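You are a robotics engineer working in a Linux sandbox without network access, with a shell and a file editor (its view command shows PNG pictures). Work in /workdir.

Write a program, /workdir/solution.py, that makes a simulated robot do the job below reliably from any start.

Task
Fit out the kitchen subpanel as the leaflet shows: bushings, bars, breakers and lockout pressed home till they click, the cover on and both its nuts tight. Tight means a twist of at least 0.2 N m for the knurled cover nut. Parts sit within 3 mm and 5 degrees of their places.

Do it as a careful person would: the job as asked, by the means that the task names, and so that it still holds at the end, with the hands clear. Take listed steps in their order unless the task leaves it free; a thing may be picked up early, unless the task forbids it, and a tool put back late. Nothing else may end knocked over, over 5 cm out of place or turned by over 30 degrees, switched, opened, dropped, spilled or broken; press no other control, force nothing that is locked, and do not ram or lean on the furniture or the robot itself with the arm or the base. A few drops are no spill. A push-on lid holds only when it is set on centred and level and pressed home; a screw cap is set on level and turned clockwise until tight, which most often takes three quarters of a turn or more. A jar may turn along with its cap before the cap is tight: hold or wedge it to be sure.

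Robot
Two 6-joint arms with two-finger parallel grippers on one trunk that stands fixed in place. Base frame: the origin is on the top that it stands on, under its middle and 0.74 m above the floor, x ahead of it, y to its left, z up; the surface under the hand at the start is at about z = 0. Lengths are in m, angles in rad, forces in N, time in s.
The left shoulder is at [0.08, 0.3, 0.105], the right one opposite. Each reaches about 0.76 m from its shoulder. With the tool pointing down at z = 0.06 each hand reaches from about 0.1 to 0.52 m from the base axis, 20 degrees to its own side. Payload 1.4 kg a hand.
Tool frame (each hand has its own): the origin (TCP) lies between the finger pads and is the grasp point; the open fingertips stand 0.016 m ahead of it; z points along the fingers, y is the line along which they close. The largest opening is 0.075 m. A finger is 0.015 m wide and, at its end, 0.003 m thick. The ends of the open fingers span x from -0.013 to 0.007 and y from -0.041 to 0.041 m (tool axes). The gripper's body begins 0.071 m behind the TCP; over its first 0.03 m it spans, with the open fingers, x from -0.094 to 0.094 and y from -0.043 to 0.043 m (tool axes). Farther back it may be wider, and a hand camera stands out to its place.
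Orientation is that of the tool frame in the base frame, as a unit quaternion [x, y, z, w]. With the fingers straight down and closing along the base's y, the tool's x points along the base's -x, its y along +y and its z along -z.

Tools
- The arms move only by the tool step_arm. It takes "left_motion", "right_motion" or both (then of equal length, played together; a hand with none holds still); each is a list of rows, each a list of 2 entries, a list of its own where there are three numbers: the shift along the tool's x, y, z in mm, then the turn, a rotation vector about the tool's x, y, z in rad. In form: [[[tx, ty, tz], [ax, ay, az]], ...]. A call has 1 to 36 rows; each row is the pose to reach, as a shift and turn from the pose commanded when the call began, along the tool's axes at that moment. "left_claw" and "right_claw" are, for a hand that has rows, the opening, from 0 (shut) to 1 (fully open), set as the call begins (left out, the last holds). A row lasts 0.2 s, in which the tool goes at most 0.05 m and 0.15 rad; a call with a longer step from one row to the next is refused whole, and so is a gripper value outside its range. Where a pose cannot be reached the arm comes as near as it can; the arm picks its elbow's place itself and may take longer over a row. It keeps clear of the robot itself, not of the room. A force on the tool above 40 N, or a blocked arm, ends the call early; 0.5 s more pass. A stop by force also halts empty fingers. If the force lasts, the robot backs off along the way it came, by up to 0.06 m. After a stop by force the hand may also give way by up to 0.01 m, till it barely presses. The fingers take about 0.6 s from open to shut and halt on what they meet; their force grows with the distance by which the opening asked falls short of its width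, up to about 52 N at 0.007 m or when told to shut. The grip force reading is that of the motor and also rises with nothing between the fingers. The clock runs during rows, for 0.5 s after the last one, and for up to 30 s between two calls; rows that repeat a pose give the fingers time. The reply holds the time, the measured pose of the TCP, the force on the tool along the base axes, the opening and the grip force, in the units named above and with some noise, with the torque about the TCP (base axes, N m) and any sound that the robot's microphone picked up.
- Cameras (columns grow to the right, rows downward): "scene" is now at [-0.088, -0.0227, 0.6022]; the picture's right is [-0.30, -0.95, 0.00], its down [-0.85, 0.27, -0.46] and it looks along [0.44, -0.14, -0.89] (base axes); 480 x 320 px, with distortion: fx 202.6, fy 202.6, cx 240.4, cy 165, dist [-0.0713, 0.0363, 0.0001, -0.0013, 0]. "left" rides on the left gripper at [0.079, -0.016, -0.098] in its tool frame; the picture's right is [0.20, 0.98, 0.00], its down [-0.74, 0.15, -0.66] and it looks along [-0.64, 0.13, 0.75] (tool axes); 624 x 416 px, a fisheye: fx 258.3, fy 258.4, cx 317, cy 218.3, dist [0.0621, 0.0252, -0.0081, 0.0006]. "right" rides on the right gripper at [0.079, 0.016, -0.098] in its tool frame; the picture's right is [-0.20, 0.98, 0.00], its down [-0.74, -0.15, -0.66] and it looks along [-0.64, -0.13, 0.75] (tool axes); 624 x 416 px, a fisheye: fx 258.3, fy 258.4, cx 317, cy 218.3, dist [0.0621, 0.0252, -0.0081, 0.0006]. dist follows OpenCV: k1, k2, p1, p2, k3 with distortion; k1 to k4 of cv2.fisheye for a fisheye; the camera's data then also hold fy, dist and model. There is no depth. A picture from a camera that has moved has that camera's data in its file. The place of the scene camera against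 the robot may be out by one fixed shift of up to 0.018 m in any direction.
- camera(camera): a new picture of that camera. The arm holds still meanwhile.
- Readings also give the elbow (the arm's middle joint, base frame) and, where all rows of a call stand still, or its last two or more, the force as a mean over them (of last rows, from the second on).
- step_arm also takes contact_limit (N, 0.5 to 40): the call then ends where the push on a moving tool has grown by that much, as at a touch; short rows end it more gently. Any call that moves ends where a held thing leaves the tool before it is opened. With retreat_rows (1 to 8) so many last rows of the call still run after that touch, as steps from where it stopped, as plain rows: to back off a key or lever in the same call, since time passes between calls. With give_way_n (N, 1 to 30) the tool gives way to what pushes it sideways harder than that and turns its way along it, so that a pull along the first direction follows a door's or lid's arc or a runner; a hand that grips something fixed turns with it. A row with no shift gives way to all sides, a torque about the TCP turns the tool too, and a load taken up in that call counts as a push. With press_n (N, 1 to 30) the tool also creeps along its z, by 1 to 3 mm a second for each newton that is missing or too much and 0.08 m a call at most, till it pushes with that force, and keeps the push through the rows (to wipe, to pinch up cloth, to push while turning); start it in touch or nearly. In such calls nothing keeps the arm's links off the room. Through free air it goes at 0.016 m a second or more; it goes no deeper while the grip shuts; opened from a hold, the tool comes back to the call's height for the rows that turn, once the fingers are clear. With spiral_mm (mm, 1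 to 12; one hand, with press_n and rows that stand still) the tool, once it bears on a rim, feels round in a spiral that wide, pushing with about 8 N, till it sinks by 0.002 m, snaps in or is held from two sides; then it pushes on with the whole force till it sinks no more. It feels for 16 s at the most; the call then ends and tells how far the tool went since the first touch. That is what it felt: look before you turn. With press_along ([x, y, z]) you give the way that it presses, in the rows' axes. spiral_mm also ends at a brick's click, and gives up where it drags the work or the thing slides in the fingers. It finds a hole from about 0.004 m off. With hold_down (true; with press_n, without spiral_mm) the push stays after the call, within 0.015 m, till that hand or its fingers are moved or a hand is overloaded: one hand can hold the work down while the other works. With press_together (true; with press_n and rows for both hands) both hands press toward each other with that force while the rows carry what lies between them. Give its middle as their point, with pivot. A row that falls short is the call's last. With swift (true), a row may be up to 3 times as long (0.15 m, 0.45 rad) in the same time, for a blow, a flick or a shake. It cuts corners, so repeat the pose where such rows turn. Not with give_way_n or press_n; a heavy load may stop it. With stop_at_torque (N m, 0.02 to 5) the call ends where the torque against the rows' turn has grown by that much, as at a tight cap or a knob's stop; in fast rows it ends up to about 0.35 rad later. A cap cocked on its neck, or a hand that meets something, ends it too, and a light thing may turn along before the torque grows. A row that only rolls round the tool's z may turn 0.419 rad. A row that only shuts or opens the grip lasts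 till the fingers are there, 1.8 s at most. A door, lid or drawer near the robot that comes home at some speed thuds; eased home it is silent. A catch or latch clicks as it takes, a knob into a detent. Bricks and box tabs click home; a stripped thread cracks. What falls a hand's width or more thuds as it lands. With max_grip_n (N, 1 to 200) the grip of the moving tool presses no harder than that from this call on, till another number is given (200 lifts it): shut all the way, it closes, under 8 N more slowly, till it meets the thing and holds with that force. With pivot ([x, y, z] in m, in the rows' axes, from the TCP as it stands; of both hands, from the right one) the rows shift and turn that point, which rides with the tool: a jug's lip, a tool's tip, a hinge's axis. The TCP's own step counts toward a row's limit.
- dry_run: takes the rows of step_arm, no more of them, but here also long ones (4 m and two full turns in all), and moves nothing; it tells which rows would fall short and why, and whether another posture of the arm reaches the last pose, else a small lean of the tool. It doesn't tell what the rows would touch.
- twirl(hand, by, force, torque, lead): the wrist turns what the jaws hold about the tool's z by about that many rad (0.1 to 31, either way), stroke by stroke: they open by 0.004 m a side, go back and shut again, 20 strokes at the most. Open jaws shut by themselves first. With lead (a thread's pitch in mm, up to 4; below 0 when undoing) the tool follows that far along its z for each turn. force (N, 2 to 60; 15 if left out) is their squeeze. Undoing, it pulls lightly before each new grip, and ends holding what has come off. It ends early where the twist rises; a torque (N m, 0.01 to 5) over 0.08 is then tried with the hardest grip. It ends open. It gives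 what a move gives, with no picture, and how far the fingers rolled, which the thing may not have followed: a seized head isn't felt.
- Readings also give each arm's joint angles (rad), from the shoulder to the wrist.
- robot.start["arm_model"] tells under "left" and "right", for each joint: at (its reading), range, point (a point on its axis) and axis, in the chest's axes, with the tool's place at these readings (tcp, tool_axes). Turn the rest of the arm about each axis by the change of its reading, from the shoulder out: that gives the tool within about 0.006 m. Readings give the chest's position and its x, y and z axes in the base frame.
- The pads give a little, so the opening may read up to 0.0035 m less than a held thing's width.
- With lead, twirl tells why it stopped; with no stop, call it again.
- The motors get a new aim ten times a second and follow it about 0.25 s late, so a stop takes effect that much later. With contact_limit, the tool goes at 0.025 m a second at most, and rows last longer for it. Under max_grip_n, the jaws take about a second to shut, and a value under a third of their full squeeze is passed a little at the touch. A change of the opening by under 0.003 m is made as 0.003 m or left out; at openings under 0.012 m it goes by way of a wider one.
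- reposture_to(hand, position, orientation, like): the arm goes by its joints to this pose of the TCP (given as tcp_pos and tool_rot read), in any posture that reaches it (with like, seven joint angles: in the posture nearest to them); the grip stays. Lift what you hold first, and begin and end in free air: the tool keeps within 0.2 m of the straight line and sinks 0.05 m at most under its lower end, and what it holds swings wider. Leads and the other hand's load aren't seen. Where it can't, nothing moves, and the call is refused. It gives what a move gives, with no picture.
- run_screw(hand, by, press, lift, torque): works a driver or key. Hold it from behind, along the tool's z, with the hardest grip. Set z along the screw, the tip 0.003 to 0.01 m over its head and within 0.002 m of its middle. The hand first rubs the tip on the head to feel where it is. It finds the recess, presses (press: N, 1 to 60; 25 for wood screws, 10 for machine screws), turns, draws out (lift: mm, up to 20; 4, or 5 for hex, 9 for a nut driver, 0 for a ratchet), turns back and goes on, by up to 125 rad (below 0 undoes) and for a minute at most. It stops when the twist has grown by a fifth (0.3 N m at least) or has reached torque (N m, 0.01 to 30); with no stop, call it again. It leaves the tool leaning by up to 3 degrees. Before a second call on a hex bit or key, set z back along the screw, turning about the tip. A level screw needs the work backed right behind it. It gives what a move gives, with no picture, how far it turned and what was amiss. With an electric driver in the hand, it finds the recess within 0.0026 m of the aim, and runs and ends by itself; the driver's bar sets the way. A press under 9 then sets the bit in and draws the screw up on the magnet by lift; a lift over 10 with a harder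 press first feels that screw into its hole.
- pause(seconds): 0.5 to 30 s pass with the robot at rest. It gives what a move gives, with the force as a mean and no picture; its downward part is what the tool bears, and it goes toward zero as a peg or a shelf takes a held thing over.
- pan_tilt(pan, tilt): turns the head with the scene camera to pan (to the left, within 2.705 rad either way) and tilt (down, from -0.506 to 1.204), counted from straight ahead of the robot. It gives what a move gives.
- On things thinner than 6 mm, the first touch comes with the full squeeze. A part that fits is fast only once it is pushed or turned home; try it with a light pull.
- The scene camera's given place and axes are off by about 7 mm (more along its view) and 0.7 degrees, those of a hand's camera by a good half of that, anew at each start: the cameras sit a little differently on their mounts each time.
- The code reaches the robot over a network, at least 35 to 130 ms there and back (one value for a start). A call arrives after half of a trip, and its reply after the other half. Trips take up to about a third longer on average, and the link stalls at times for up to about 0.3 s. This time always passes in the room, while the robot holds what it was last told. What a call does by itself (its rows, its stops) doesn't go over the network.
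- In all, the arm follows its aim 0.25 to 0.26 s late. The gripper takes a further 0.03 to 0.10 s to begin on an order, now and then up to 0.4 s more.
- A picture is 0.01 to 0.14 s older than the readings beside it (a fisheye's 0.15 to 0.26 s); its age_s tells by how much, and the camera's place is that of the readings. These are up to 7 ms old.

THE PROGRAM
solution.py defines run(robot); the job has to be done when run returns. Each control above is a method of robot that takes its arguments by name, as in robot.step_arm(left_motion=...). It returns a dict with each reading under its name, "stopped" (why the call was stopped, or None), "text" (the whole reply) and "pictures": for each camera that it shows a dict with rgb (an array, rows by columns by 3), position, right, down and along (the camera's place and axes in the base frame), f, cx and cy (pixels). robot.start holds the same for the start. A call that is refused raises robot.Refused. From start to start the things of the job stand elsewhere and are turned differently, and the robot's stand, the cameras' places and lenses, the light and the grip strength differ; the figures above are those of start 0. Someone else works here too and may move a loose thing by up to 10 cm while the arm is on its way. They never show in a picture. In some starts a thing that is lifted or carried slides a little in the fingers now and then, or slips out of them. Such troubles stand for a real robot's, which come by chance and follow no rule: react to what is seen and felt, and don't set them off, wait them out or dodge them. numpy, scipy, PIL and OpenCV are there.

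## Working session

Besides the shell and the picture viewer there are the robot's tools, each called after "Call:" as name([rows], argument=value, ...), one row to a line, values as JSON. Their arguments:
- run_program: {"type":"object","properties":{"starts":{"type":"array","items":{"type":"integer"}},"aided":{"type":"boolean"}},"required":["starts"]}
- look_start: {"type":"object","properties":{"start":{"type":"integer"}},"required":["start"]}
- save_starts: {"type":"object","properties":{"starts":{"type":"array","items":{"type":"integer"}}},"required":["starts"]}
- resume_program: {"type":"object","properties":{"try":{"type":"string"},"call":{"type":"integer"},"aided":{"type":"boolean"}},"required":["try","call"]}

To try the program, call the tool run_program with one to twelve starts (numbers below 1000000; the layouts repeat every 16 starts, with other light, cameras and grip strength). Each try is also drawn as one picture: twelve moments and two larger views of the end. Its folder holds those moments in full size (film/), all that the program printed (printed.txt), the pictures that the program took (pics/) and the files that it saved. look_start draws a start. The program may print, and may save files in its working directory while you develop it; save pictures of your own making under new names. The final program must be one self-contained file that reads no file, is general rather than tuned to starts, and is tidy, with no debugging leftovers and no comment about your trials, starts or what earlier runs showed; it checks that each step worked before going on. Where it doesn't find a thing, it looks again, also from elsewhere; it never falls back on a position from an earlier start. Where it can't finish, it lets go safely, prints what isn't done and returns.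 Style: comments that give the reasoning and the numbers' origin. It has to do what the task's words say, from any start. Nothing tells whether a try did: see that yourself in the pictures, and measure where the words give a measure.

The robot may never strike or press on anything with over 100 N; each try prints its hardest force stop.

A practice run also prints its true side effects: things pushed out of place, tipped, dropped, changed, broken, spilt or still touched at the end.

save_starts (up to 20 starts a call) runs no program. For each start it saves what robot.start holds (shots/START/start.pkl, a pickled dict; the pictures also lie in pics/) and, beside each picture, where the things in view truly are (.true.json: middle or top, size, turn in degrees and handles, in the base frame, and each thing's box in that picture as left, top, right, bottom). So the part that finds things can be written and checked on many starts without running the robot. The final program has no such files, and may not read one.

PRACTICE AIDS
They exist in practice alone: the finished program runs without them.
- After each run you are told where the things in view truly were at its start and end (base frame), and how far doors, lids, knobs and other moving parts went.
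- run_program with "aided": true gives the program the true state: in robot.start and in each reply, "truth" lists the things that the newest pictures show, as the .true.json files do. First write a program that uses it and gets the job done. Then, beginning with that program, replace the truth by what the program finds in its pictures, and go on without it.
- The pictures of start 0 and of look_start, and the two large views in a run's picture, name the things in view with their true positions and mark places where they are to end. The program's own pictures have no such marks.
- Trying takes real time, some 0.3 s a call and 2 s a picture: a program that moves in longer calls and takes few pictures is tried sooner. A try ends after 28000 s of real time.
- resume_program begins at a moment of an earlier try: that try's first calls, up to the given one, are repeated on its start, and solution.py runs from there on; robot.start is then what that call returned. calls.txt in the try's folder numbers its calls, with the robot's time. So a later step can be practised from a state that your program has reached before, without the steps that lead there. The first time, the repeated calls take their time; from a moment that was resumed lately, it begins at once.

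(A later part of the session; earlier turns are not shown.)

```bash
cd /workdir && cat src/d_body.py src/e_arm.py
```

```text
# ----------------------------------------------------------------------------
# The robot's body: where an arm is for given joint angles, and what room it needs.
# ----------------------------------------------------------------------------

# The hand as the controller counts it when it keeps the robot clear of itself, fitted to within 5 mm to where
# dry_run falls short.  Centres and radii (mm) at a finger's tip, root and heel, the slide's end, the body and the camera.
HULL = np.array([(-3.6, 0, 0, 21), (-4, 10.3, -59, 26.2), (-51.5, 0, -58, 34.5), (2.5, 44.5, -78, 8),
                 (-35.6, 0, -85, 49.3), (82.6, 19.4, -114.7, 24.5)]) * MM


class Chain:
    """One arm's kinematics in closed form.  The six angles are: swing about the base, rise of the
    upper arm, bend of the elbow, bend of the wrist, sideways lean and roll of the tool."""

    def __init__(self, model, chest):
        used = [0, 1, 3, 4, 5, 6]  # the model's third joint is fixed
        point, axis = np.array(model["point"])[used] + chest, np.array(model["axis"])[used]
        tool = pose(np.array(model["tcp"]) + chest, Rotation.from_matrix(np.array(model["tool_axes"]).T).as_matrix())
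        wrist = point[5] + axis[5] * (axis[5] @ (point[4] - point[5]))  # where the last two axes meet
        self.base, self.wrist = point[0] * (1, 1, 0), apply(inv(tool), wrist)
        out = unit((wrist - self.base) * (1, 1, 0))
        in_plane = np.c_[(np.vstack([point[1:4], wrist]) - self.base) @ out, np.r_[point[1:4, 2], wrist[2]]]
        self.shoulder, self.links = in_plane[0], np.linalg.norm(np.diff(in_plane, axis=0), axis=1)
        rising = np.cross(out, UP)
        sense = np.sign((axis * [UP, rising, rising, rising, out, -tool[:3, 2]]).sum(1))
        ends = self.solve(tool) + (sense * (np.array(model["range"])[used].T - np.array(model["at"])[used]))
        self.low, self.high = ends.min(0), ends.max(0)

    def solve(self, T):
        """The angles for a tool pose.  Beyond reach the elbow's angle passes its limit."""
        x, y, z = T[:3, :3] @ self.wrist + T[:3, 3] - self.base
        swing = math.atan2(y, x)
        M = rot(-swing * UP) @ T[:3, :3] * (-1, 1, -1)
        lean, side, roll = math.atan2(-M[0, 2], M[2, 2]), -math.asin(np.clip(M[1, 2], -1, 1)), math.atan2(M[1, 0], M[1, 1])
        a, b, c = self.links
        r, h = math.hypot(x, y) - c * math.sin(lean) - self.shoulder[0], z + c * math.cos(lean) - self.shoulder[1]
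        cosine = (r * r + h * h - a * a - b * b) / (2 * a * b)
        elbow = -math.acos(max(cosine, -1)) if cosine < 1 else cosine - 1
        rise = math.atan2(h, r) - math.atan2(b * math.sin(elbow), a + b * math.cos(elbow))
        return np.array([swing, rise, elbow, lean - rise - elbow, side, roll])

    def bones(self, q):
        """The shoulder, elbow, wrist joint and wrist centre."""
        slopes = np.cumsum(q[1:4]) - (0, 0, np.pi / 2)
        r = self.shoulder[0] + np.cumsum(np.r_[0, self.links * np.cos(slopes)])
        z = self.shoulder[1] + np.cumsum(np.r_[0, self.links * np.sin(slopes)])
        return self.base + np.c_[r * math.cos(q[0]), r * math.sin(q[0]), z]

    def tool(self, q):
        R = rot(UP * q[0]) @ rot((0, -q[1:4].sum(), 0)) @ rot((q[4], 0, 0)) @ hand_down(q[5])
        return pose(self.bones(q)[3] - R @ self.wrist, R)

    def slack(self, q):
        """How far the nearest joint is from its limit.  A nearly straight elbow counts as a limit too."""
        return min((q - self.low).min(), (self.high - q).min(), -0.3 - q[2])

    def own_room(self, q, opening):
        """How far the hand stays outside the room that the controller keeps round the upper arm and the base plate."""
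        fingers = HULL[:4] + np.outer((1, 1, 1, 0), (0, opening / 2, 0, 0))
        hull = placed(self.tool(q), np.vstack([fingers, fingers * (1, -1, 1, 1), HULL[4:]]))
        plate = self.base + np.array([(13, -80, 48), (13, 80, 48)]) * MM
        gaps = []
        for (a, b), radius in ((self.bones(q)[:2], 39.5 * MM), (plate, 20.5 * MM)):
            nearest = a + np.outer(np.clip((hull[:, :3] - a) @ (b - a) / norm(b - a) ** 2, 0, 1), b - a)
            gaps.append((np.linalg.norm(hull[:, :3] - nearest, axis=1) - hull[:, 3]).min() - radius)
        return min(gaps)

    def spheres(self, q):
        """The forearm and the wrist motor, which sticks out ahead: rows of centre and radius."""
        _, elbow, joint, wrist = self.bones(q)
        lean = q[1:4].sum()
        ahead = np.array([math.cos(q[0]) * math.cos(lean), math.sin(q[0]) * math.cos(lean), math.sin(lean)])
        centres = np.vstack([np.linspace(elbow, joint, 7), wrist + np.outer((0, 0.035, 0.07), ahead)])
        return np.c_[centres, np.full(len(centres), 0.043)]


FULL_OPENING = 0.075

# A finger's cross-sections in tool axes (mm): z, back edge x, front edge x, and its inner and outer face
# counted outward from the pad.  The first table is measured from its outline in the hand cameras, the
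# second by touching it to an edge: it is felt 2 mm sooner than seen, and has a heel that the camera misses.
FINGER = np.array([(15.3, -4.8, 7, 0, 2.3), (-11, -27.3, 7, 0, 7.1), (-50.3, -64.4, 7, 3.2, 23.4), (-71, -85, 7, 3.2, 30)]) * MM
FELT_FINGER = np.array([(17.5, -4.8, 7, 0, 2.3), (-9, -28, 7, 0, 6.8), (-33, -51, 7, 2, 16.5), (-49, -92, 7, 3.2, 23),
                        (-71, -94, 7, 3.2, 30)]) * MM
TIP = FELT_FINGER[0, 0]
# The slide that carries the fingers, from the figures given for the gripper's body.
SLIDE = np.array(list(itertools.product(np.linspace(-0.085, 0, 6), np.linspace(-0.06, 0.06, 7), [-0.083])))


def skin_between(a, b, spacing):
    """Points on the skin of the left-hand finger, shut, between two of its cross-sections."""
    points = []
    for z, back, front, inner, outer in np.linspace(a, b, 2 + int(np.abs(a - b).max() / spacing)):
        xs, ys = np.linspace(back, front, 2 + int((front - back) / spacing)), np.linspace(inner, outer, 2 + int((outer - inner) / spacing))
        points += [(x, y, z) for x in xs for y in ys if x in (xs[0], xs[-1]) or y in (ys[0], ys[-1])]
    return np.array(points)


SEEN_SKIN = [skin_between(a, b, 8 * MM) for a, b in zip(FINGER, FINGER[1:])]
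FELT_SKIN = [skin_between(a, b, s * MM) for a, b, s in zip(FELT_FINGER, FELT_FINGER[1:], (4, 6, 9, 14))]


def finger_points(opening, skin=FELT_SKIN):
    return [(piece + (0, opening / 2, 0)) * (1, side, 1) for side in (-1, 1) for piece in skin]


def finger_outline(opening):
    """Points and directions round the fingers' ends, as their own camera sees them."""
    z, back, front, inner, outer = FINGER[:3].T
    loop = np.vstack([np.c_[front, outer, z][::-1], [(front[0], 0, z[0])], np.c_[back, inner, z]])
    points, directions = [], []
    for side in (-1, 1):
        corners = (loop + (0, opening / 2, 0)) * (1, side, 1)
        for a, b, n, part in zip(corners, corners[1:], (20, 14, 1, 5, 14, 10), (1, 1, 1, 1, 1, 0.6)):
            points.append(a + np.outer((np.arange(n) + 0.5) / n * part, b - a))
            directions.append(np.tile(side * unit(b - a), (n, 1)))
    return np.vstack(points), np.vstack(directions)


def hand_spheres(opening, camera):
    """The hand in tool axes as rows of centre and radius: fingers, slide, motor, camera and its stick."""
    groups = [(np.vstack(finger_points(opening)), 0.0), (SLIDE, 0.013),
              (np.array([(-0.044, 0, z) for z in (-0.11, -0.14)]), 0.04),
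              (camera[None, :3, 3] - 0.008 * camera[:3, 2], 0.021),
              (np.linspace(camera[:3, 3] - 0.03 * camera[:3, 2], (-0.03, 0, -0.13), 5), 0.012)]
    return np.vstack([np.c_[centres, np.full(len(centres), r)] for centres, r in groups])


def placed(T, spheres):
    return np.c_[apply(T, spheres[:, :3]), spheres[:, 3]]


def clearance(spheres, things, enough=0.03):
    """The least distance from the spheres to the things, up to `enough`."""
    least = enough
    for thing in things:
        local = apply(inv(thing.T), spheres[:, :3])
        near = (np.abs(local - thing.shape.middle) - thing.shape.half).max(1) - spheres[:, 3] < least
        if near.any():
            least = min(least, (thing.shape.distance(local[near]) - spheres[near, 3]).min())
    return least


class Calibration:
    """What lies between an arm's readings and where it truly is.  It is fitted to sightings of the
    box, which is screwed to the bench, and of the arm's own fingers."""

    # Sigmas before any sighting.  The cameras' are those given; the joints' cover the stated 2 to 6 degrees.
    SPREAD = np.r_[np.full(6, 2.5 * DEG),         # each joint's offset
                   np.full(4, 1.5 * DEG),         # four joints' sag under the arm's weight
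                   spread_of(20, 1, 1, 1)[:3],    # the base's shift against where the box is taken to be
                   spread_of(5, 5, 0.4, 0.4)]     # the camera's shift and turn on its mount
    UNEXPLAINED = spread_of(0.5, 0.5, 0.15, 0.15)  # what this model leaves over in one sighting

    def __init__(self, chain, camera):
        self.chain, self.given_camera = chain, camera
        self.values = np.zeros(len(self.SPREAD))
        self.sightings, self.fingers = [], None

    def _error(self, q, values):
        rise, slope, lean = np.cumsum(q[1:4])
        levers = (0, math.cos(rise) + math.cos(slope) - 1, math.cos(slope) + math.sin(lean) / 2 - 1,
                  math.sin(lean) * math.cos(q[4]), math.sin(q[4]) * math.cos(lean), 0)
        return values[:6] + np.r_[0, values[6:10], 0] * levers

    def tool(self, q, values=None):
        """Where the tool is when the joints read q."""
        values = self.values if values is None else values
        return shifted(self.chain.tool(q + self._error(q, values)), values[10:13])

    def solve(self, T):
        """What the joints read when the tool is at T."""
        true = self.chain.solve(shifted(T, -self.values[10:13]))
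        return true - self._error(true - self._error(true, self.values), self.values)

    def camera(self, values=None):
        """The camera in tool axes."""
        return moved(self.given_camera, (self.values if values is None else values)[13:])

    def note_box(self, q, view, fit):
        """Keeps one sighting: the box as the camera saw it with the joints at q."""
        seen = inv(view.place) @ fit.T
        self.sightings.append((q, seen, self._weight(seen, fit.information, self.UNEXPLAINED)))

    def note_fingers(self, view, fit):
        seen = inv(view.place) @ fit.T
        self.fingers = (seen, self._weight(seen, fit.information, self.UNEXPLAINED / 3))

    @staticmethod
    def _weight(seen, information, noise):
        """Turns a twist at the camera into errors of unit size."""
        R, p = seen[:3, :3], seen[:3, 3]
        to_camera = np.block([[R, np.cross(p, R.T).T], [np.zeros((3, 3)), R]])
        covariance = to_camera @ np.linalg.inv(information + np.eye(6)) @ to_camera.T + np.diag(noise ** 2)
        return np.linalg.inv(np.linalg.cholesky(covariance))

    def refit(self, box):
        def errors(values):
            camera = self.camera(values)
            rows = [w @ twist_to(self.tool(q, values) @ camera, box @ inv(seen)) for q, seen, w in self.sightings[-40:]]
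            rows = [row / (1 + row @ row / 20) ** 0.25 for row in rows]  # a bad sighting must not pull hard
            if self.fingers:
                rows.append(self.fingers[1] @ twist_to(camera, inv(self.fingers[0])))
            return np.concatenate(rows + [values / self.SPREAD])

        self.values = least_squares(errors, self.values, x_scale=self.SPREAD, method="lm", ftol=1e-3).x


# ----------------------------------------------------------------------------
# Moving an arm.  All poses here are true poses; the calibration turns them into readings.
# ----------------------------------------------------------------------------

class Trouble(Exception):
    """A step didn't go as planned.  The job looks again and retries."""


def ramp(rows):
    """Fractions of a way that would take `rows` rows at full speed, begun and ended gently."""
    for n in itertools.count(1):
        steps = np.minimum(np.minimum(np.arange(n), np.arange(n)[::-1]) + 0.7, 2.5) / 2.5
        if steps.sum() >= rows:
            return np.cumsum(steps) / steps.sum()


class Arm:
    ROW_SHIFT, ROW_TURN = 0.04, 0.13  # a little under what one row may do
    STIFFNESS = 3500.0                # N/m, as measured by pressing on the bench

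    def __init__(self, robot, side):
        self.robot, self.side, start = robot, side, robot.start
        self.chain = Chain(start["arm_model"][side], np.array(start["chest position"]))
        self.snapped = False  # whether the part at work was last heard to snap home, not to pop out
        self.take(start)
        self.aim = self.reading  # the pose last commanded, from which rows are counted
        self.calibration = Calibration(self.chain, inv(self.reading) @ camera_place(start["pictures"][side]))
        self.bias = np.zeros(6)  # added to the joints' aims against their friction
        self.held = self.grasp = None  # the thing in the fingers, in tool axes, and how it was taken
        self.as_gripped = None         # its pose and its edges at the moment of the grip
        self.aim_guessed = False

    def take(self, reply):
        turn = Rotation.from_quat(reply[self.side + "_tool_rot"]).as_matrix()
        self.reading = pose(reply[self.side + "_tcp_pos"], turn)
        self.q = self.chain.solve(self.reading)
        self.opening, self.force = reply[self.side + "_width"], np.array(reply[self.side + "_force"])
        self.reply = reply
        self.listen(reply)

    def listen(self, reply):
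        for sound in re.findall("snap|click|pop", " ".join(re.findall("^heard.*", reply.get("text", ""), re.M))):
            self.snapped = sound != "pop"

    @property
    def T(self):
        return self.calibration.tool(self.q)

    def solve(self, T):
        return self.calibration.solve(T)

    def slack(self, T):
        return self.chain.slack(self.solve(T))

    def look(self):
        reply = self.robot.camera(camera=self.side)
        self.listen(reply)
        if "heard" in reply["text"]: dev_print("  note camera", reply["text"])  #DEV
        pic = reply["pictures"][self.side]
        view = self.view_of(pic)
        dev_picture(self, pic, view)  #DEV
        return view

    def view_of(self, pic, q=None):
        """The picture as taken from here, or as it would be with the joints at q and the fingers open."""
        T, opening = (self.T, self.opening) if q is None else (self.calibration.tool(q), FULL_OPENING)
        view = View(pic, T @ self.calibration.camera())
        for points in finger_points(opening, SEEN_SKIN) + [np.vstack([SLIDE + (0.01, 0, 0.018), SLIDE - (0, 0, 0.04)])]:
            view.hide(apply(T, points))
        return view

    def find_fingers(self, view):
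        """Measures how the camera sits by the dark outline of the empty fingers."""
        P, D = finger_outline(self.opening)
        view = copy.copy(view)
        view.place = self.calibration.given_camera

        def outline(T):
            normals = view.normals(apply(T, P), D @ T[:3, :3].T)[1]
            return P, normals, np.tile((0.7, 0.0, 0.0), (len(P), 1)), np.ones(len(P))

        fits = [view.adjust(pose(np.array(shift) * MM), spread_of(6, 6, 0.4, 0.4), outline, (16, 10, 6, 4, 2, 2))
                for shift in ((0, 0, 0), (5, 0, 0), (-5, 0, 0), (0, 5, 0), (0, -5, 0))]
        return view, max(fits, key=lambda fit: fit.share)

    def play(self, joints, opening=None, **options):
        """Runs through rows of joint angles.  Returns why it was stopped, or None."""
        if min(map(self.chain.slack, joints)) < min(-0.1, self.chain.slack(self.chain.solve(self.aim)) - 0.05):
            raise Trouble("the way is out of reach")
        poses, most = [self.aim], np.array([0.048, 0.145]) * (3 if options.get("swift") else 1)
        for T in map(self.chain.tool, joints):  # a step that is too long for one row is cut up
            last = poses[-1]
            n = math.ceil(max(1, *np.linalg.norm(twist_to(last, T).reshape(2, 3), axis=1) / most))
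            poses += [blend(last, T, (k + 1) / n) for k in range(n)]
        for first in range(1, len(poses), 36):
            twists = [twist_to(self.aim, T) for T in poses[first:first + 36]]
            arguments = {self.side + "_motion": [[list(t[:3] / MM), list(t[3:])] for t in twists], **options}
            if opening is not None:
                arguments[self.side + "_claw"] = float(np.clip(opening / FULL_OPENING, 0, 1))
            try:
                self.take(self.robot.step_arm(**arguments))
            except self.robot.Refused as why:
                raise Trouble(f"a move was refused: {why}")
            self.aim = poses[first + len(twists) - 1]
            dev_move(self, arguments)  #DEV
            if self.reply["stopped"] or "out of reach" in self.reply["text"]:
                self.aim, self.bias, self.aim_guessed = self.reading, np.zeros(6), False
                return self.reply["stopped"] or "out of reach"
        return None

    def rows_through(self, waypoints, pace=1.0):
        """Rows from the present aim through joint angles, slowing at each."""
        rows, a = [], self.chain.solve(self.aim)
        for b in waypoints:
            poses = [self.chain.tool(q) for q in np.linspace(a, b, 7)]
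            steps = np.array([twist_to(A, B) for A, B in zip(poses, poses[1:])]) * 6
            shift, turn = np.linalg.norm(steps[:, :3], axis=1).max(), np.linalg.norm(steps[:, 3:], axis=1).max()
            rows += [a + f * (b - a) for f in ramp(max(shift / self.ROW_SHIFT / pace, turn / self.ROW_TURN))]
            a = b
        return rows

    def rows_to(self, T, pace=0.4):
        """Rows along the straight line to a pose."""
        start = self.calibration.tool(self.chain.solve(self.aim) - self.bias)
        way = twist_to(start, T)
        rows = max(norm(way[:3]) / self.ROW_SHIFT / pace, norm(way[3:]) / self.ROW_TURN)
        return [self.solve(blend(start, T, f)) + self.bias for f in ramp(rows)]

    def free_move(self, rows, opening=None, rest=1):
        """A move that should touch nothing.  If it is stopped, the arm goes back the way it came.
        Close to its own body the controller may leave it a few mm short, which does no harm."""
        way = np.array([self.q] + rows)
        stopped = self.play(rows + rows[-1:] * rest, opening)
        if stopped and "left the tool" in stopped:  # it may lie on the way back
            raise Trouble(f"the {self.held.kind} has slipped out")
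        if stopped and (stopped != "out of reach" or norm(twist_to(self.chain.tool(rows[-1]), self.reading)[:3]) > 10 * MM):
            self.play(list(way[np.abs(way - self.q).max(1).argmin()::-1]))
            raise Trouble(f"the {self.side} arm was stopped: {stopped}")
        # The commanded turn is known, and with it the wrist's lag.  The other joints lag by under 9 mm in free air.
        q = self.chain.solve(pose(self.reading[:3, 3], self.aim[:3, :3]))
        aim = pose(self.chain.tool(np.r_[self.q[:3], q[1:4].sum() - self.q[1:3].sum(), q[4:]])[:3, 3], self.aim[:3, :3])
        if self.aim_guessed or norm(twist_to(self.aim, aim)[:3]) > 9 * MM and norm(self.force) < 15:
            self.aim, self.aim_guessed = aim, False

    def follow(self, waypoints, opening=None, pace=1.0):
        self.bias = np.zeros(6)
        self.free_move(self.rows_through(waypoints, pace), opening)

    def line(self, T, opening=None, pace=0.4, rest=1):
        self.free_move(self.rows_to(T, pace), opening, rest)

    def settle(self, T, point=(0, 0, 0), within=0.7 * MM):
        """Friction leaves the joints a few mrad short, so their aims are nudged until the given
        point of the tool stands where it should.  Height matters less than place."""
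        for _ in range(4):
            off = (apply(T, point) - apply(self.T, point)) * (1, 1, 0.6)
            if norm(off) < within and norm(twist_to(self.T, T)[3:]) < 0.7 * DEG:
                break
            self.bias = np.clip(self.bias + 0.8 * (self.solve(T) - self.q), -0.02, 0.02)
            self.line(T, rest=0)

    def still(self, seconds):
        return [self.chain.solve(self.aim)] * round(seconds / 0.2)

    def grip(self, opening, seconds=1.0, **options):
        """Opens or shuts the fingers where the hand stands."""
        return self.play(self.still(seconds), opening, **options)

    def press(self, force, rows, down=-UP, **options):
        """Plays the rows while the tool creeps along `down` till it pushes with that force."""
        along = self.chain.tool(rows[0])[:3, :3].T @ down
        if not self.play(rows, press_n=force, press_along=list(along), **options):
            # The creep stays in the commanded pose, by an amount that isn't told.
            sunk = (self.reading[:3, 3] - self.aim[:3, 3]) @ down + max(0, -self.force @ down) / self.STIFFNESS
            self.aim, self.aim_guessed = shifted(self.aim, down * sunk), True

    def nudge(self, shift, **options):
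        """Moves the aim, and with it the push if the tool is against something."""
        return self.play([self.chain.solve(shifted(self.aim, shift * f)) for f in (0.4, 0.8, 1, 1)], **options)

    def touch(self, force, most=0.0, down=-UP):
        """Lets the tool creep till it bears on something with that force, or has gone `most` and more.
        In free air it goes at least 1.5 mm a second for each newton."""
        first, seconds = self.reading[:3, 3] @ down, np.clip(most / MM / 3 / force + 0.6, 1.2, 3.0)
        while True:
            before = self.reading[:3, 3] @ down
            self.press(force, self.still(seconds), down)
            now = self.reading[:3, 3] @ down
            if now - before < 0.7 * MM * force * seconds or now - first > most:
                break
            seconds = 1.0
        # A stop at a touch makes the measured pose the commanded one.  That takes all strain off the
        # hand, so that it doesn't spring aside when it lets go.
        self.nudge(3 * MM * down, contact_limit=1)

    def spheres(self, q, hand):
        """The whole arm at the joint angles q, given the hand's spheres in tool axes."""
        return np.vstack([placed(self.calibration.tool(q), hand), self.chain.spheres(q)])

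    def hand(self, opening=None, held=None):
        """The hand's spheres, with those of a thing in it."""
        hand = hand_spheres(self.opening if opening is None else opening, self.calibration.camera())
        if held is None:
            return hand
        points = apply(held.T, held.shape.points[::2])
        return np.vstack([hand, np.c_[points, np.zeros(len(points))]])
```

```bash
cd /workdir && cat src/f_route.py src/g_grasp.py src/g_tipped.py
```

```text
# ----------------------------------------------------------------------------
# Ways through the air.
# ----------------------------------------------------------------------------

SLACK = 0.06         # planned postures keep this far from the joints' limits, for calibration to use up
CRUISE = 90 * MM     # above the studs and every loose part, wherever someone may have put it
MARGIN = 10 * MM     # kept from everything on the way
WIDE = 45 * MM       # an opening that lets the camera see between the fingers
TIPS = UP * TIP      # between the fingertips, in tool axes


def lowest(spheres):
    return (spheres[:, 2] - spheres[:, 3]).min()


def lifted(arm, q, hand, height):
    """Joint angles with all of the hand above `height`: straight up while the wrist allows it,
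    then by the shoulder, which lets the tool lean outward."""
    for _ in range(80):
        missing = height - lowest(placed(arm.calibration.tool(q), hand))
        if missing < 0.5 * MM:
            break
        up = arm.solve(raised(arm.calibration.tool(q), min(missing, 0.01)))
        q = up if arm.chain.slack(up) > min(2 * SLACK, arm.chain.slack(q)) else q + (0, 0.02, 0, 0, 0, 0)
    return q


def tucked(arm, q):
    """The hand drawn in toward the arm's base, with the same swing and roll."""
    out = np.array([math.cos(q[0]), math.sin(q[0])])
    inward = arm.chain.solve(pose(np.r_[arm.chain.base[:2] + 0.2 * out, 0.16], hand_down(q[0])))
    return np.r_[q[0], inward[1:5], q[5]]


def room(arm, q, hand, things, enough=0.03):
    """How far the arm stays from the things, the bench and itself."""
    spheres = arm.spheres(q, hand)
    return min(clearance(spheres, things, enough), lowest(spheres), arm.chain.own_room(q, WIDE) + MARGIN / 2)


def route(arm, goal, things, hand=None):
    """Waypoints to the joint angles `goal`, as low and direct as is clear, or None."""
    hand, start = arm.hand(held=arm.held) if hand is None else hand, arm.q
    ends = [(arm.calibration.tool(q)[:3, 3], room(arm, q, hand, things) - 1.5 * MM) for q in (start, goal)]

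    def clear(a, b, margin):
        travel = np.abs(b - a) @ (0.5, 0.5, 0.4, 0.25, 0.2, 0.13)  # each joint's longest lever
        for q in np.linspace(a, b, 2 + int(travel / 0.015)):
            here = arm.calibration.tool(q)[:3, 3]  # near an end that is itself tight, less room will do
            needed = min([margin] + [least + 0.1 * norm(here - end) for end, least in ends])
            if arm.chain.slack(q) < min(0.01, arm.chain.slack(start)) or room(arm, q, hand, things, needed + MM) < needed:
                return False
        return True

    def ways(a, b):
        if norm((ends[0][0] - ends[1][0])[:2]) < 0.03:
            yield [start, start, goal]
        for height in CRUISE + np.array([0, 0.025, 0.06, 0.11]):
            up, down = lifted(arm, a, hand, height), lifted(arm, b, hand, height)
            rise, sink = [start] + [a] * (a is not start) + [up], [down, b, goal]
            middle = (up + down) / 2
            sags = lowest(placed(arm.calibration.tool(middle), hand)) < height - 0.008
            yield rise + [lifted(arm, middle, hand, height)] * int(sags) + sink
            inward = [lifted(arm, tucked(arm, q), hand, height) for q in (up, down)]
            for via in (inward[:1], inward[1:], inward):
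                yield rise + via + sink

    def sidesteps(q):
        return (arm.solve(shifted(arm.calibration.tool(q), rot(UP * turn * DEG) @ (0.04, 0, 0.01))) for turn in range(0, 360, 45))

    # In a tight spot the first leg goes unchecked, as straight up is the way that the hand came down.
    # Under something that juts out, a step aside comes first or last.
    tries = [(MARGIN, 0, start, goal), (0.4 * MARGIN, 0, start, goal), (0.4 * MARGIN, 1, start, goal)]
    for margin, first, *pair in itertools.chain(tries, ((0.4 * MARGIN, 0, q, goal) for q in sidesteps(start)),
                                                ((0.4 * MARGIN, 0, start, q) for q in sidesteps(goal))):
        for way in ways(*pair):
            if all(clear(a, b, margin) for a, b in zip(way[first:], way[first + 1:])):
                return [b for a, b in zip(way, way[1:]) if np.abs(b - a).max() > 1e-4] or [goal]
    return None


def outward(arm, point):
    """The level direction from the arm's base to a point."""
    return unit((point - arm.chain.base)[:2])


def vantage(arm, point, yaw, distance, things, lean=0.0, side=0.0):
    """Joint angles from which the hand's camera, facing `yaw`, has the point in the free part
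    of its picture, just before the fingertips; None if there are none."""
    camera, out, hand = arm.calibration.camera()[:3, 3], outward(arm, point), arm.hand(held=arm.held)
    for more, farther in itertools.product(np.arange(lean, 1.2, 0.1), (0, 0.025, 0.05)):
        sight = camera + (distance + farther) * unit(np.array([0.03, 0, 0]) - camera)
        R = hand_down(yaw, more * out + side * out[::-1] * (-1, 1))
        q = arm.solve(pose(point - R @ sight, R))
        if arm.chain.slack(q) > SLACK and lowest(arm.spheres(q, hand)) > CRUISE - 0.008 \
                and room(arm, q, hand, things) > 0.025:
            return q
    return None


def above(arm, T, height, pivot=TIPS):
    """Joint angles with the tool that much above T.  The wrist can't hold it upright high up or
    far out, so it is leaned outward about `pivot` (tool axes) as far as need be."""
    point = apply(T, pivot) + UP * height
    swing = arm.solve(T)[0]
    for lean in np.arange(0, 1, 0.015):
        R = rot(lean * np.array([math.sin(swing), -math.cos(swing), 0])) @ T[:3, :3]
        q = arm.solve(pose(point - R @ pivot, R))
        if arm.chain.slack(q) > SLACK / 2:
            return q
    return None


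def climb(arm, T, start, end, pivot=TIPS, pace=0.5):
    """Rows that take the pivot straight up or down, from one height above T to another."""
    ends = [above(arm, T, height, pivot) for height in (start, end)]
    if ends[0] is None or ends[1] is None:
        raise Trouble("the way up or down is out of reach")
    rows = max(abs(end - start) / arm.ROW_SHIFT / pace, 2 * abs((ends[1] - ends[0])[1:4].sum()) / arm.ROW_TURN)
    return [above(arm, T, start + f * (end - start), pivot) + arm.bias for f in ramp(rows)]


# ----------------------------------------------------------------------------
# The job, and how each part can be held.
# ----------------------------------------------------------------------------

# A part's place in the box, and the heights above it at which the hand stops to look and correct:
# the last is 4 to 5 mm over the first thing that the part can touch.
Step = namedtuple("Step", "kind seat stops")


def step(kind, x, y, z, *stops):
    return Step(kind, flat(x * MM, y * MM, 0, z * MM), [stop * MM for stop in stops])


# The leaflet's pictures 2 to 9, in their order.  Breakers go from left to right, screws to the front.
STEPS = [step("bushing", x, y, FLOOR - 10.5, 16) for x, y in HOLES]
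STEPS += [step(kind, x, y, 17, 14) for kind, (x, y) in HOLDERS.items()]
STEPS += [step("main", RAIL_X, 3 * PITCH, RAIL_FLOOR, 50, 16)]
STEPS += [step(kind, RAIL_X, (1.5 - k) * PITCH, RAIL_FLOOR, 62, 16)
          for k, kind in enumerate(("yellow", "blue", "white", "yellow", "yellow", "blue"))]
STEPS += [step("cover", 0, 0, RIM, 34, 18)]
STEPS += [step("nut", x, y, RIM + 3, 16) for x, y in STUDS]
STEPS += [step("lockout", RAIL_X - 10, 3 * PITCH, RAIL_FLOOR + 56, 17)]

# Where along the part's x the pads bear and between which heights (mm), its width there, the ways
# the hand may face (degrees against the part), a cost that ranks the grips, how far each open finger
# stands off (mm), and whether the fingertips first come to rest on the part at the lower height.
Grip = namedtuple("Grip", "x low top width yaws cost play rests", defaults=(0.0, 8.0, False))
ACROSS_Y, ACROSS_X, ANY_WAY = (0, 180), (90, -90), range(-180, 180, 15)
# Seated breakers are 3 mm apart, too little for a finger, so they go in by the handle.  The tips then
# rest on the top, which carries the push.
NARROW_BREAKER = [Grip(-9, 56, 67, 11.4, ACROSS_Y, 0, 3.5, True), Grip(0, 44, 56, 46, ACROSS_X, 0.6), Grip(0, 44, 56, 24.8, ACROSS_Y, 0.6)]
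BAR = [Grip(0, 14.3, 21.6, 10.4, ACROSS_X)]
# In a tight spot a round part is taken higher up with less play, and right by a wall with the pads' front half.
GRIPS = dict(bushing=[Grip(0, 13.5, 21.3, 29, ANY_WAY)] + [Grip(x, 15.5, 21.3, 29, ANY_WAY, 0.3 + x / 10, 4.0) for x in (0, 4)],
             nut=[Grip(0, 4, 13.7, 25, ANY_WAY)] + [Grip(x, 5, 13.7, 25, ANY_WAY, 0.3 + x / 10, 4.0) for x in (0, 4.5)],
             neutral=BAR, ground=BAR, yellow=NARROW_BREAKER, blue=NARROW_BREAKER, white=NARROW_BREAKER,
             main=[Grip(0, 44, 56, 52.6, ACROSS_Y), Grip(-9, 56, 67, 39, ACROSS_Y, 0.2, 3.5, True), Grip(0, 44, 56, 46, ACROSS_X, 0.3)],
             cover=[Grip(-13.1, 10, 30, 13.2, ACROSS_X)],
             lockout=[Grip(0, 8, 20, 16, ACROSS_X), Grip(0, 8, 20, 46.8, ACROSS_Y, 0.2)])
# To press a part home from above, the fingertips stand on its top in the same way.
PRESSES = dict(bushing=Grip(0, 21.3, 23, 19, ANY_WAY), main=Grip(4, 56, 58, 30, (0,)), lockout=Grip(0, 20, 22, 22, ACROSS_Y),
               **dict.fromkeys(("neutral", "ground"), Grip(0, 21.6, 23.6, 30, ACROSS_Y)),
               **dict.fromkeys(("yellow", "blue", "white"), Grip(0, 56, 58, 17, ACROSS_Y)))
LOW_PARTS = ("bushing", "nut", "lockout") + BARS
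PAD = FELT_SKIN[0][FELT_SKIN[0][:, 1] == 0]
RELEASE = 3.0  # mm from each finger to the part after letting go

# hold: the tool in the part's axes once it is gripped; reach: the same while the part still stands.
Grasp = namedtuple("Grasp", "grip hold reach cost")


def grasp_of(grip, yaw, lean, side):
    """Leaning about the line of closing lasts till the part is set down.  Leaning sideways
    lasts only till the pads shut and turn the part square to them."""
    R = hand_down(0, (lean, 0))
    pad = PAD @ R.T
    pad[:, 2] += grip.low * MM - pad[:, 2].min()
    bearing = pad[pad[:, 2] <= grip.top * MM].mean(0)
    tool = pose((-bearing[0], 0, grip.low * MM - (PAD @ R.T)[:, 2].min()), R)
    middle = pose(UP * bearing[2])
    tipped = raised(middle @ pose(R=rot((side, 0, 0))) @ inv(middle), 0.4 * abs(side) * grip.width * MM)
    along = pose((grip.x * MM, 0, 0))
    facing = flat(0, 0, yaw) @ along if grip.yaws is ANY_WAY else along @ flat(0, 0, yaw)
    return Grasp(grip, facing @ tool, facing @ tipped @ tool, grip.cost + abs(lean) + 3 * abs(side))


GRASPS = {kind: sorted((grasp_of(grip, yaw * DEG, lean, side) for grip in grips for yaw in grip.yaws
                        for lean in (0, 0.1, 0.2, 0.3, 0.4, 0.5, 0.6, 0.7, 0.78, -0.1, -0.2, -0.3, -0.4, -0.5)
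                        for side in ((0,) if grip.yaws is ANY_WAY or grip.rests else (0, 0.1, -0.1, 0.2, -0.2, 0.3, -0.3))),
                       key=lambda grasp: grasp.cost) for kind, grips in GRIPS.items()}


def opening_for(grip, play):
    return min((grip.width + 2 * play) * MM, FULL_OPENING)


def blocked(arm, T, point, things):
    """Whether something stands between a point and the camera of a hand at T."""
    sight = np.linspace(point, apply(T, arm.calibration.camera()[:3, 3]), 24)[3:]
    return clearance(np.c_[sight, np.full(len(sight), 4 * MM)], things, MM) < 0


def awkwardness(arm, T, opening, things, spare=0.0, margin=1.0):
    """A cost for having the hand at T and `spare` above it; infinite if it doesn't reach or fit.
    A plan keeps the full margins, so that there is a part of them left when it is carried out."""
    q = arm.solve(T)
    if min(arm.chain.slack(q), arm.slack(raised(T, spare))) < SLACK * max(margin, 0.55):
        return np.inf
    spheres = arm.spheres(q, arm.hand(opening))
    gap = min(clearance(spheres, things, 8 * MM), lowest(spheres[spheres[:, 3] > 0]))
    if 0 < gap < 8 * MM:  # the cover juts out, so there may be less room on the way down
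        gap = min(clearance(spheres + (0, 0, h, 0), things, gap) for h in (0.015, 0.03))
    if q[1] > 1.3:  # the arm itself is in the way only with a steep upper arm; that room is less sure, and harmless to meet
        own = min(arm.chain.own_room(arm.solve(raised(T, h)), max(opening, WIDE)) for h in (0, 0.04, 0.075))
        gap = min(gap, 2.2 * MM + 0.35 * own)
    if gap < 1.5 * MM * margin:
        return np.inf
    stretched = max(0, q[2] + 0.65) * (q[3] < 0.05)  # a wrist bent far down on a straighter elbow lags by degrees
    return 0.5 * (1 - gap / (8 * MM)) + 0.1 * abs(q[5]) + stretched + 0.4 * blocked(arm, T, apply(T, TIPS), things)


def best_place(arm, kind, hold, grip, places, things, spare, margin=1.0):
    """The handiest of the places for a part held that way: a cost and the place."""
    return min(((awkwardness(arm, T @ hold, opening_for(grip, RELEASE), things, spare, margin), T) for T in places),
               key=lambda option: option[0])


def ferrying(grasp):
    """Setting a part down and taking it again is as bad as a grasp that leans by this much."""
    return 0.8


def best_grasp(arm, part, others, then, under=np.inf):
    """The cheapest grasp of a part, or None.  `then` tells the cost of what is to follow it."""
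    best = None
    for grasp in pinches(arm, part.kind, tuple(part.T[2, :3].round(2))) if part.tipped else GRASPS[part.kind]:
        if grasp.cost > under:
            break
        T = part.T @ grasp.reach
        cost = grasp.cost + awkwardness(arm, T, opening_for(grasp.grip, grasp.grip.play), others, 6 * MM)
        cost += sum(max(0, 0.8 - norm(twist_to(T, tried)[3:]) * 1.3) for tried in part.shunned)
        if cost < under and (cost := cost + then(grasp) + blocked(arm, raised(T, 20 * MM), part.middle, others)) < under:
            best, under = grasp._replace(cost=cost), cost
    return best


# ----------------------------------------------------------------------------
# A part that has slipped out may have fallen over.  It is then pinched with the hand
# leaning one way, and set down with the hand leaning the other.
# ----------------------------------------------------------------------------

def pinch_faces(axis, x, y, z):
    """Two faces of a block that lie square to an axis: the axis, their distance, and points midway between them."""
    solid = block(None, x, y, z)
    size = solid.hi - solid.lo
    spans = [[0] if k == axis else np.linspace(-1, 1, 3 if size[k] < 30 * MM else 5) * (size[k] / 2 - 2.5 * MM) for k in range(3)]
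    return np.eye(3)[axis], size[axis] / MM, np.unique((solid.lo + solid.hi) / 2 + list(itertools.product(*spans)), axis=0)


def breaker_faces(half):
    return [pinch_faces(0, 23, half, (46, 56)), pinch_faces(1, 32, half, (20, 56)), pinch_faces(2, (-4, 23), half, (0, 56))]


# A round part lies with its x up, so its y is the diameter to take.
FACES = dict(bushing=[pinch_faces(1, 2.5, 15, (10.5, 21.3)), pinch_faces(1, 2.5, 9.7, (-1, 8))],
             nut=[pinch_faces(1, 2.5, 12.5, (0, 13.7)), pinch_faces(2, 10, 2.5, (0, 13.7))],
             lockout=[pinch_faces(axis, 8, 23.4, (0, 20)) for axis in range(3)],
             main=breaker_faces(26.3), cover=[pinch_faces(0, (-19.7, -6.5), 2.5, (12, 30))],
             **dict.fromkeys(BARS, [pinch_faces(2, 7, 36, (0, 21.6)), pinch_faces(0, 7, 36, (0, 12.3))]),
             **dict.fromkeys(("yellow", "blue", "white"), breaker_faces(12.4)))
PAD_FACE = np.array([(x, 0, z) for x in np.arange(-20, 7, 2) for z in np.arange(-5, 15, 2) if x > z - 20]) * MM
# How far a part may still be tilted (rad) when it is let go: under half of what would tip it back.
SETTLES = dict(dict.fromkeys(SHAPES, 0.18), nut=0.54, bushing=0.27, lockout=0.27)

# A part's pose over the origin as it is let go, the one that it then falls into, and what that leaves to do.
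Release = namedtuple("Release", "cost T rest")


def releases(kind):
    for up, turns in RESTS[kind]:
        rest = laid(kind, turn_onto(up, UP))
        yield Release(2 * turns, rest, rest)
        for tilt, axis in itertools.product(np.arange(0.09, SETTLES[kind] + 0.01, 0.09), np.vstack([np.eye(3)[:2], -np.eye(3)[:2]])):
            yield Release(2 * turns + 1.5 * tilt, laid(kind, rot(tilt * axis) @ rest[:3, :3]), rest)
    # A bar on its side can only be pinched from top to foot, as it is longer than the fingers open.  It is
    # stood on one end, leaning like a ladder, and let down on its foot.
    for tilt in (0.7, 0.85, 1.0, 1.15, -0.7, -0.85, -1.0, -1.15) * (kind in BARS):
        yield Release(abs(tilt), laid(kind, rot((tilt, 0, 0))), np.eye(4))


RELEASES = {kind: sorted(releases(kind), key=lambda release: release.cost) for kind in RESTS}


def clears_bench(hand, T):
    """Whether a hand at T is off the bench: its fingertips by 1.5 mm, and what is less sure by 6 mm."""
    return (apply(T, hand[:, :3])[:, 2] - hand[:, 3] > np.where(hand[:, 2] > 0, 1.5 * MM, 6 * MM)).all()


def releases_for(arm, kind, hold, grip):
    """The ways to set down a part that is held like that, the best first."""
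    hand = arm.hand(opening_for(grip, 6))
    return (release for release in RELEASES[kind] if (kind in BARS or abs(release.T[2] @ hold[:, 1]) < 0.15)
            and clears_bench(hand, release.T @ hold))


@functools.lru_cache(None)
def pinches(arm, kind, up):
    """The grasps of a part that lies with this direction of its own pointing up, the cheapest first."""
    lying, found = laid(kind, turn_onto(up, UP)), []
    height = apply(lying, SHAPES[kind].points)[:, 2].max()
    for (axis, width, points), sign in itertools.product(FACES[kind], (1, -1)):
        if abs(axis @ lying[2, :3]) > 0.7:
            continue
        grip, down = Grip(0, 0, height / MM, width, (), 0, 6.0), unit(axis * (axis @ lying[2, :3]) - lying[2, :3])
        hand, fingers = arm.hand(opening_for(grip, grip.play)), np.vstack(finger_points(opening_for(grip, 1)))
        for lean, point in itertools.product(np.arange(-8, 7) * 0.1, points):
            R = np.c_[np.cross(sign * axis, down), sign * axis, down] @ rot((0, lean, 0))
            hold = pose(point - R @ (1 * MM, 0, 11 * MM), R)
            if not clears_bench(hand, lying @ hold):
                continue
            sweep = np.vstack([apply(hold, fingers) + h * lying[2, :3] for h in (0, 0.012, 0.03)])
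            bearing = min((SHAPES[kind].distance(apply(hold, PAD_FACE + (0, side * width * MM / 2, 0))) < 0.5 * MM).sum() for side in (-1, 1))
            release = bearing >= 8 and SHAPES[kind].distance(sweep).min() > 0.5 * MM and next(releases_for(arm, kind, hold, grip), None)
            if release:
                cost = release.cost + 0.6 * abs(lean) + 0.3 * np.arccos(np.clip(-(release.T @ hold)[2, 2], -1, 1)) \
                    + 4 / bearing + 4 * norm(point - SHAPES[kind].middle)
                low = apply(lying @ hold, PAD)[:, 2].min()
                found += [Grasp(grip._replace(low=low / MM), hold, spin @ hold, cost)
                          for spin in same_places(kind, np.eye(4)) if norm(apply(spin, up) - up) < 0.05]
    return sorted(found, key=lambda grasp: grasp.cost)
```

```bash
cd /workdir && cat src/h_world.py src/i_job.py
```

```text
# ----------------------------------------------------------------------------
# What is known about the bench.
# ----------------------------------------------------------------------------

NEAR = 0.42  # beyond this distance from a hand's camera a part is too few pixels to trust


def upright(T):
    return flat(T[0, 3], T[1, 3], yaw_of(T), T[2, 3])


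class World:
    def __init__(self, arms):
        self.robot_parts = [Thing("mast", np.eye(4))] + [Thing("pedestal", pose(arm.chain.base)) for arm in arms]
        self.box = self.leaflet = None
        self.fitted, self.loose = [], []  # the steps done, and the parts that stand about
        self.upset = False                # something has gone wrong, so parts may have fallen

    def fixed(self):
        return [thing for thing in (self.box, self.leaflet) if thing] + self.robot_parts

    def things(self, but=None):
        return self.fixed() + [part for part in self.loose if part is not but]

    def of_kind(self, kind):
        return [part for part in self.loose if part.kind == kind]

    def in_box(self, part):
        return (np.abs(apply(inv(self.box.T), part.middle)[:2]) < (0.09, 0.125)).all()

    def add_to_box(self, done):
        """From now on the part counts as a piece of the box."""
        self.fitted.append(done)
        solids = [s._replace(lo=s.lo + step.seat[:3, 3], hi=s.hi + step.seat[:3, 3])
                  for step in self.fitted for s in SHAPES[step.kind].solids]
        self.box = Thing("box", self.box.T, Shape(box_solids() + solids, 4 * MM))

    def missing(self, held=()):
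        """The kinds of which fewer are known than the job still needs."""
        kinds = [step.kind for step in STEPS if not any(step is done for done in self.fitted)]
        # The gaudy kinds first: once known, they can't be taken for pale or dark ones.
        order = ("yellow", "blue", "bushing", "lockout", "ground", "cover", "white", "main", "neutral", "nut")
        return [kind for kind in order if len(self.of_kind(kind)) + held.count(kind) < kinds.count(kind)]

    def first_sight_of_box(self, view, turns):
        """The best fit of the box in a view whose camera may be centimetres and degrees off."""
        finder, best = Finder(view), Fit(None, None, 0.0, 0)
        guesses = [g for patch in finder.patches("box", [], 3) for g in finder.poses_at("box", patch, [], turns)]
        mark = pose(np.array(MARKS["box"].middle) * MM)
        for _, T in sorted(guesses, key=lambda guess: -guess[0])[:3]:
            if not view.lens.fisheye:
                fits = [view.fit(Thing("box", T), [], spread_of(15, 2, 0.7, 5), (4, 3, 2, 2))]
            else:
                starts = [T @ mark @ pose(R=rot(np.array(tilt) * DEG)) @ inv(mark)
                          for tilt in ((0, 0, 0), (4, 0, 0), (-4, 0, 0), (0, 4, 0), (0, -4, 0))]
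                fits = (view.fit(Thing("box", S), [], spread_of(20, 15, 5, 5), (16, 16, 12, 8, 5, 3, 2, 2)) for S in starts)
            for fit in fits:
                if fit.count > 150 and fit.share > best.share:
                    best = fit
                if best.share > 0.62:
                    return best
        return best if best.share > 0.5 else None

    def see_box(self, arm, view, held=()):
        """Where the box seems to be in this view, which also goes into the arm's calibration."""
        for reaches in ((8, 5, 3, 2, 2), (20, 14, 10, 6, 4, 2, 2)):
            fit = view.fit(self.box, self.things()[1:] + list(held), spread_of(6, 6, 1.5, 1.5), reaches)
            dev_print("    box", round(fit.share, 2), fit.count, (twist_to(self.box.T, fit.T) * TW).round(1))  #DEV
            if fit.share > 0.5 and fit.count > 80:
                arm.calibration.note_box(arm.q, view, fit)
                return fit.T
        return None

    @staticmethod
    def note(part, finder, others):
        finder.face(part, others)
        part.T, part.seen_in = settled(part.kind, part.T), finder.view

    def update(self, view, held=()):
        """Refits the loose parts in view, forgets those that are gone and seeks those not known."""
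        finder, eye, held = Finder(view, self.upset), view.place[:3, 3], list(held)
        if self.leaflet:
            fit = view.fit(self.leaflet, self.things()[:1] + self.loose, spread_of(8, 2, 0.3, 2), (8, 5, 3, 2))
            if fit.share > 0.5 and fit.count > 30 and norm(self.leaflet.middle - eye) < NEAR:
                self.leaflet.T = upright(fit.T)
        for part in sorted(self.loose, key=lambda part: norm(part.middle - eye)):
            distance, others = norm(part.middle - eye), self.things(part) + held
            if distance > NEAR or len(view.outline(part, others)[0]) < FEW + 4:
                continue
            surety, fit = finder.refind(part, others)
            dev_print("    see", part.kind, round(surety, 2), round(fit.share, 2), fit.count, round(distance, 2), (twist_to(part.T, fit.T) * TW).round(1)) if surety < 0.08 else 0  #DEV
            if surety > 0:
                part.T = fit.T
                self.note(part, finder, others)
            if surety < -0.12 and fit.share < 0.55 or part.kind in BARS and overlap(part, self.of_kind("cover")):
                self.loose.remove(part)  # the cover's white strip can pass for a bar
        for kind in self.missing([thing.kind for thing in held]):
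            for part in finder.search(kind, self.things() + held, NEAR):
                if kind in self.missing([thing.kind for thing in held]) and (abs(part.foot) < 12 * MM or self.in_box(part)):
                    self.note(part, finder, self.things() + held)
                    part.unsure = self.upset
                    self.loose.append(part)
                    dev_print("    new", kind, part.T[:3, 3].round(3), round(yaw_of(part.T) / DEG), "up", part.T[2, :3].round(2), round(part.foot / MM, 1))  #DEV


# ----------------------------------------------------------------------------
# Getting to know the place.
# ----------------------------------------------------------------------------

# Views of the box that exercise every joint: the point looked at (mm, box axes), the way the
# camera faces (degrees), its distance (m), and the hand's lean outward and sideways.
CALIBRATION_VIEWS = dict(
    right=[(-10, 0, 0, 0.27, 0, 0), (-10, 0, 85, 0.25, 0, 0), (0, 0, 30, 0.26, 0.5, 0.25), (-30, -30, -45, 0.22, 0, 0)],
    left=[(0, 30, -60, 0.28, 0, 0), (0, 30, -110, 0.26, 0, 0), (0, 40, -10, 0.26, 0, 0), (-20, 20, -55, 0.3, 0.6, 0.2)])
PARKED_SWING = dict(right=-60 * DEG, left=40 * DEG)  # out of the other arm's way and of the scene camera's
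CELLS = np.c_[grid(*(np.arange(a + 0.02, b, 0.02) for a, b in BENCH.T))]
CELLS = np.c_[CELLS, np.full(len(CELLS), 0.01)]


class Explorer:
    def __init__(self, robot):
        self.robot = robot
        self.right, self.left = self.arms = Arm(robot, "right"), Arm(robot, "left")
        self.world = World(self.arms)
        self.out = None  # the arm that is at work; the other one is parked
        self.last_seen = np.zeros(3)  # where the part at work was last known to be

    def obstacles(self, arm, but=None):
        other = self.left if arm is self.right else self.right
        return self.world.things(but) + [Thing("parked arm", flat(*other.chain.base[:2], PARKED_SWING[other.side]))]

    def parked(self, arm):
        return tucked(arm, np.r_[PARKED_SWING[arm.side], np.zeros(5)])

    def go(self, arm, goal, opening=None, but=None):
        """Through the air to the joint angles `goal`."""
        if self.out not in (None, arm):
            self.go(self.out, self.parked(self.out))
        self.out = arm
        hand = arm.hand(max(arm.opening, opening or 0), arm.held)
        way = None if goal is None else route(arm, goal, self.obstacles(arm, but), hand)
        if way is None:
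            raise Trouble(f"no clear way for the {arm.side} arm")
        arm.follow(way, opening, 0.6 if arm.held else 1.0)

    def scene_view(self, pan, tilt):
        self.robot.pan_tilt(pan=pan, tilt=tilt)
        pic = self.robot.camera(camera="scene")["pictures"]["scene"]
        return View(pic, camera_place(pic))

    def find_box(self):
        """The box and the leaflet, roughly, from the head.  Returns the view that showed them."""
        pic = self.robot.start["pictures"]["scene"]
        others = (self.scene_view(pan, tilt) for tilt in (1.1, 0.85) for pan in (-0.5, 0.0, 0.5))
        for view in itertools.chain([View(pic, camera_place(pic))], others):
            fit = self.world.first_sight_of_box(view, np.arange(-42, 43, 6) * DEG)
            if fit:
                self.world.box = Thing("box", flat(*fit.T[:2, 3], yaw_of(fit.T)))
                self.world.leaflet = Thing("leaflet", Finder(view).leaflet(self.world.box)[1])
                return view
        raise Trouble("the box isn't to be seen")

    def calibrate(self, arm):
        world, calibration = self.world, arm.calibration
        view, fit = arm.find_fingers(arm.view_of(self.robot.start["pictures"][arm.side]))
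        dev_print(arm.side, "fingers", fit.share)  #DEV
        if fit.share > 0.6:
            calibration.note_fingers(view, fit)
            calibration.refit(world.box.T)
        views = CALIBRATION_VIEWS[arm.side]
        for k, (x, y, yaw, distance, lean, side) in enumerate(views * 2):
            if k >= len(views) and len(calibration.sightings) >= 3:
                return
            point, distance = apply(world.box.T, (x * MM, y * MM, 0.02)), distance + 0.02 * (k >= len(views))
            goal = vantage(arm, point, yaw_of(world.box.T) + yaw * DEG, distance, self.obstacles(arm), lean, side)
            if goal is None:
                continue
            self.go(arm, goal)
            view = arm.look()
            if not calibration.sightings or world.see_box(arm, view) is None:
                fit = world.first_sight_of_box(view, yaw_of(world.box.T) + np.arange(-12, 13, 3) * DEG)
                dev_print("    first sight", fit and (round(fit.share, 2), twist_to(world.box.T, fit.T) * TW))  #DEV
                if fit:
                    calibration.note_box(arm.q, view, fit)
            calibration.refit(world.box.T)
        if len(calibration.sightings) < 2:
            raise Trouble(f"the {arm.side} hand's camera doesn't find the box")

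    def get_ready(self):
        world = self.world
        scene = self.find_box()
        dev_tag("cal")  #DEV
        self.out = self.left
        self.calibrate(self.right)
        # The arm tells better than the head where the box is, so all that the head saw moves along.
        shift = self.right.calibration.values[10:13] * (1, 1, 0)
        self.right.calibration.values[10:13] -= shift
        world.box.T, world.leaflet.T, scene.place = (shifted(T, -shift) for T in (world.box.T, world.leaflet.T, scene.place))
        self.calibrate(self.left)
        # The hands look first where the head sees something that is neither wood nor known.
        interest, shown = np.full(len(CELLS), 0.3), scene.shows(CELLS)
        uv = scene.pixel(CELLS[shown])
        wood = cv2.erode(Finder(scene).likeness("wood"), np.ones((5, 5)))[tuple(uv.round().astype(int).T[::-1])]
        interest[shown] = np.where(scene.trace(world.fixed(), uv).thing < 0, 1.03 - np.clip(2 * wood, 0, 1), 0.1)
        self.survey(interest, world.missing, 16)

    def stations(self, arm):
        """Places to look at the bench from, each with the cells that it shows well."""
        pic = self.robot.start["pictures"][arm.side]
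        for swing, radius, turn in itertools.product(np.arange(-80, 61, 14) * DEG, (0.17, 0.3, 0.43, 0.56), (0, -0.8, 0.8)):
            point = arm.chain.base + (radius * math.cos(swing), radius * math.sin(swing), 0.02)
            q = vantage(arm, point, swing + turn, 0.26, self.obstacles(arm)) if on_bench(point[:2]) else None
            if q is not None:
                view = arm.view_of(pic, q)
                shown = view.shows(CELLS) & (np.linalg.norm(CELLS - view.place[:3, 3], axis=1) < 0.34)
                shown[shown] = view.trace(self.world.fixed(), view.pixel(CELLS[shown])).thing < 0
                yield arm, q, shown

    def seek(self, kind):
        """Looks for a part that is lost, first round where it last was."""
        near = np.exp(-0.5 * (np.linalg.norm((CELLS - self.last_seen)[:, :2], axis=1) / 0.07) ** 2)
        self.survey(0.02 + near, lambda: kind in self.world.missing(), 12)

    def survey(self, interest, wanted, most):
        """Looks from wherever most of the interesting cells show, till nothing is wanted any more."""
        dev_tag("survey")  #DEV
        stations = [station for arm in self.arms if not arm.held for station in self.stations(arm)]
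        for _ in range(most):
            if not wanted() or not stations:
                return
            gains = [interest[shown].sum() / (1 + 0.3 * abs(q[0] - arm.q[0]) + 0.3 * abs(q[5]) + 1.5 * (arm is not self.out))
                     for arm, q, shown in stations]
            arm, q, shown = stations.pop(int(np.argmax(gains)))
            try:
                self.go(arm, q, FULL_OPENING)
            except Trouble:
                continue
            self.world.update(arm.look())
            interest[shown] *= 0.2
            dev_print("survey", arm.side, q.round(2), "missing", self.world.missing())  #DEV
```

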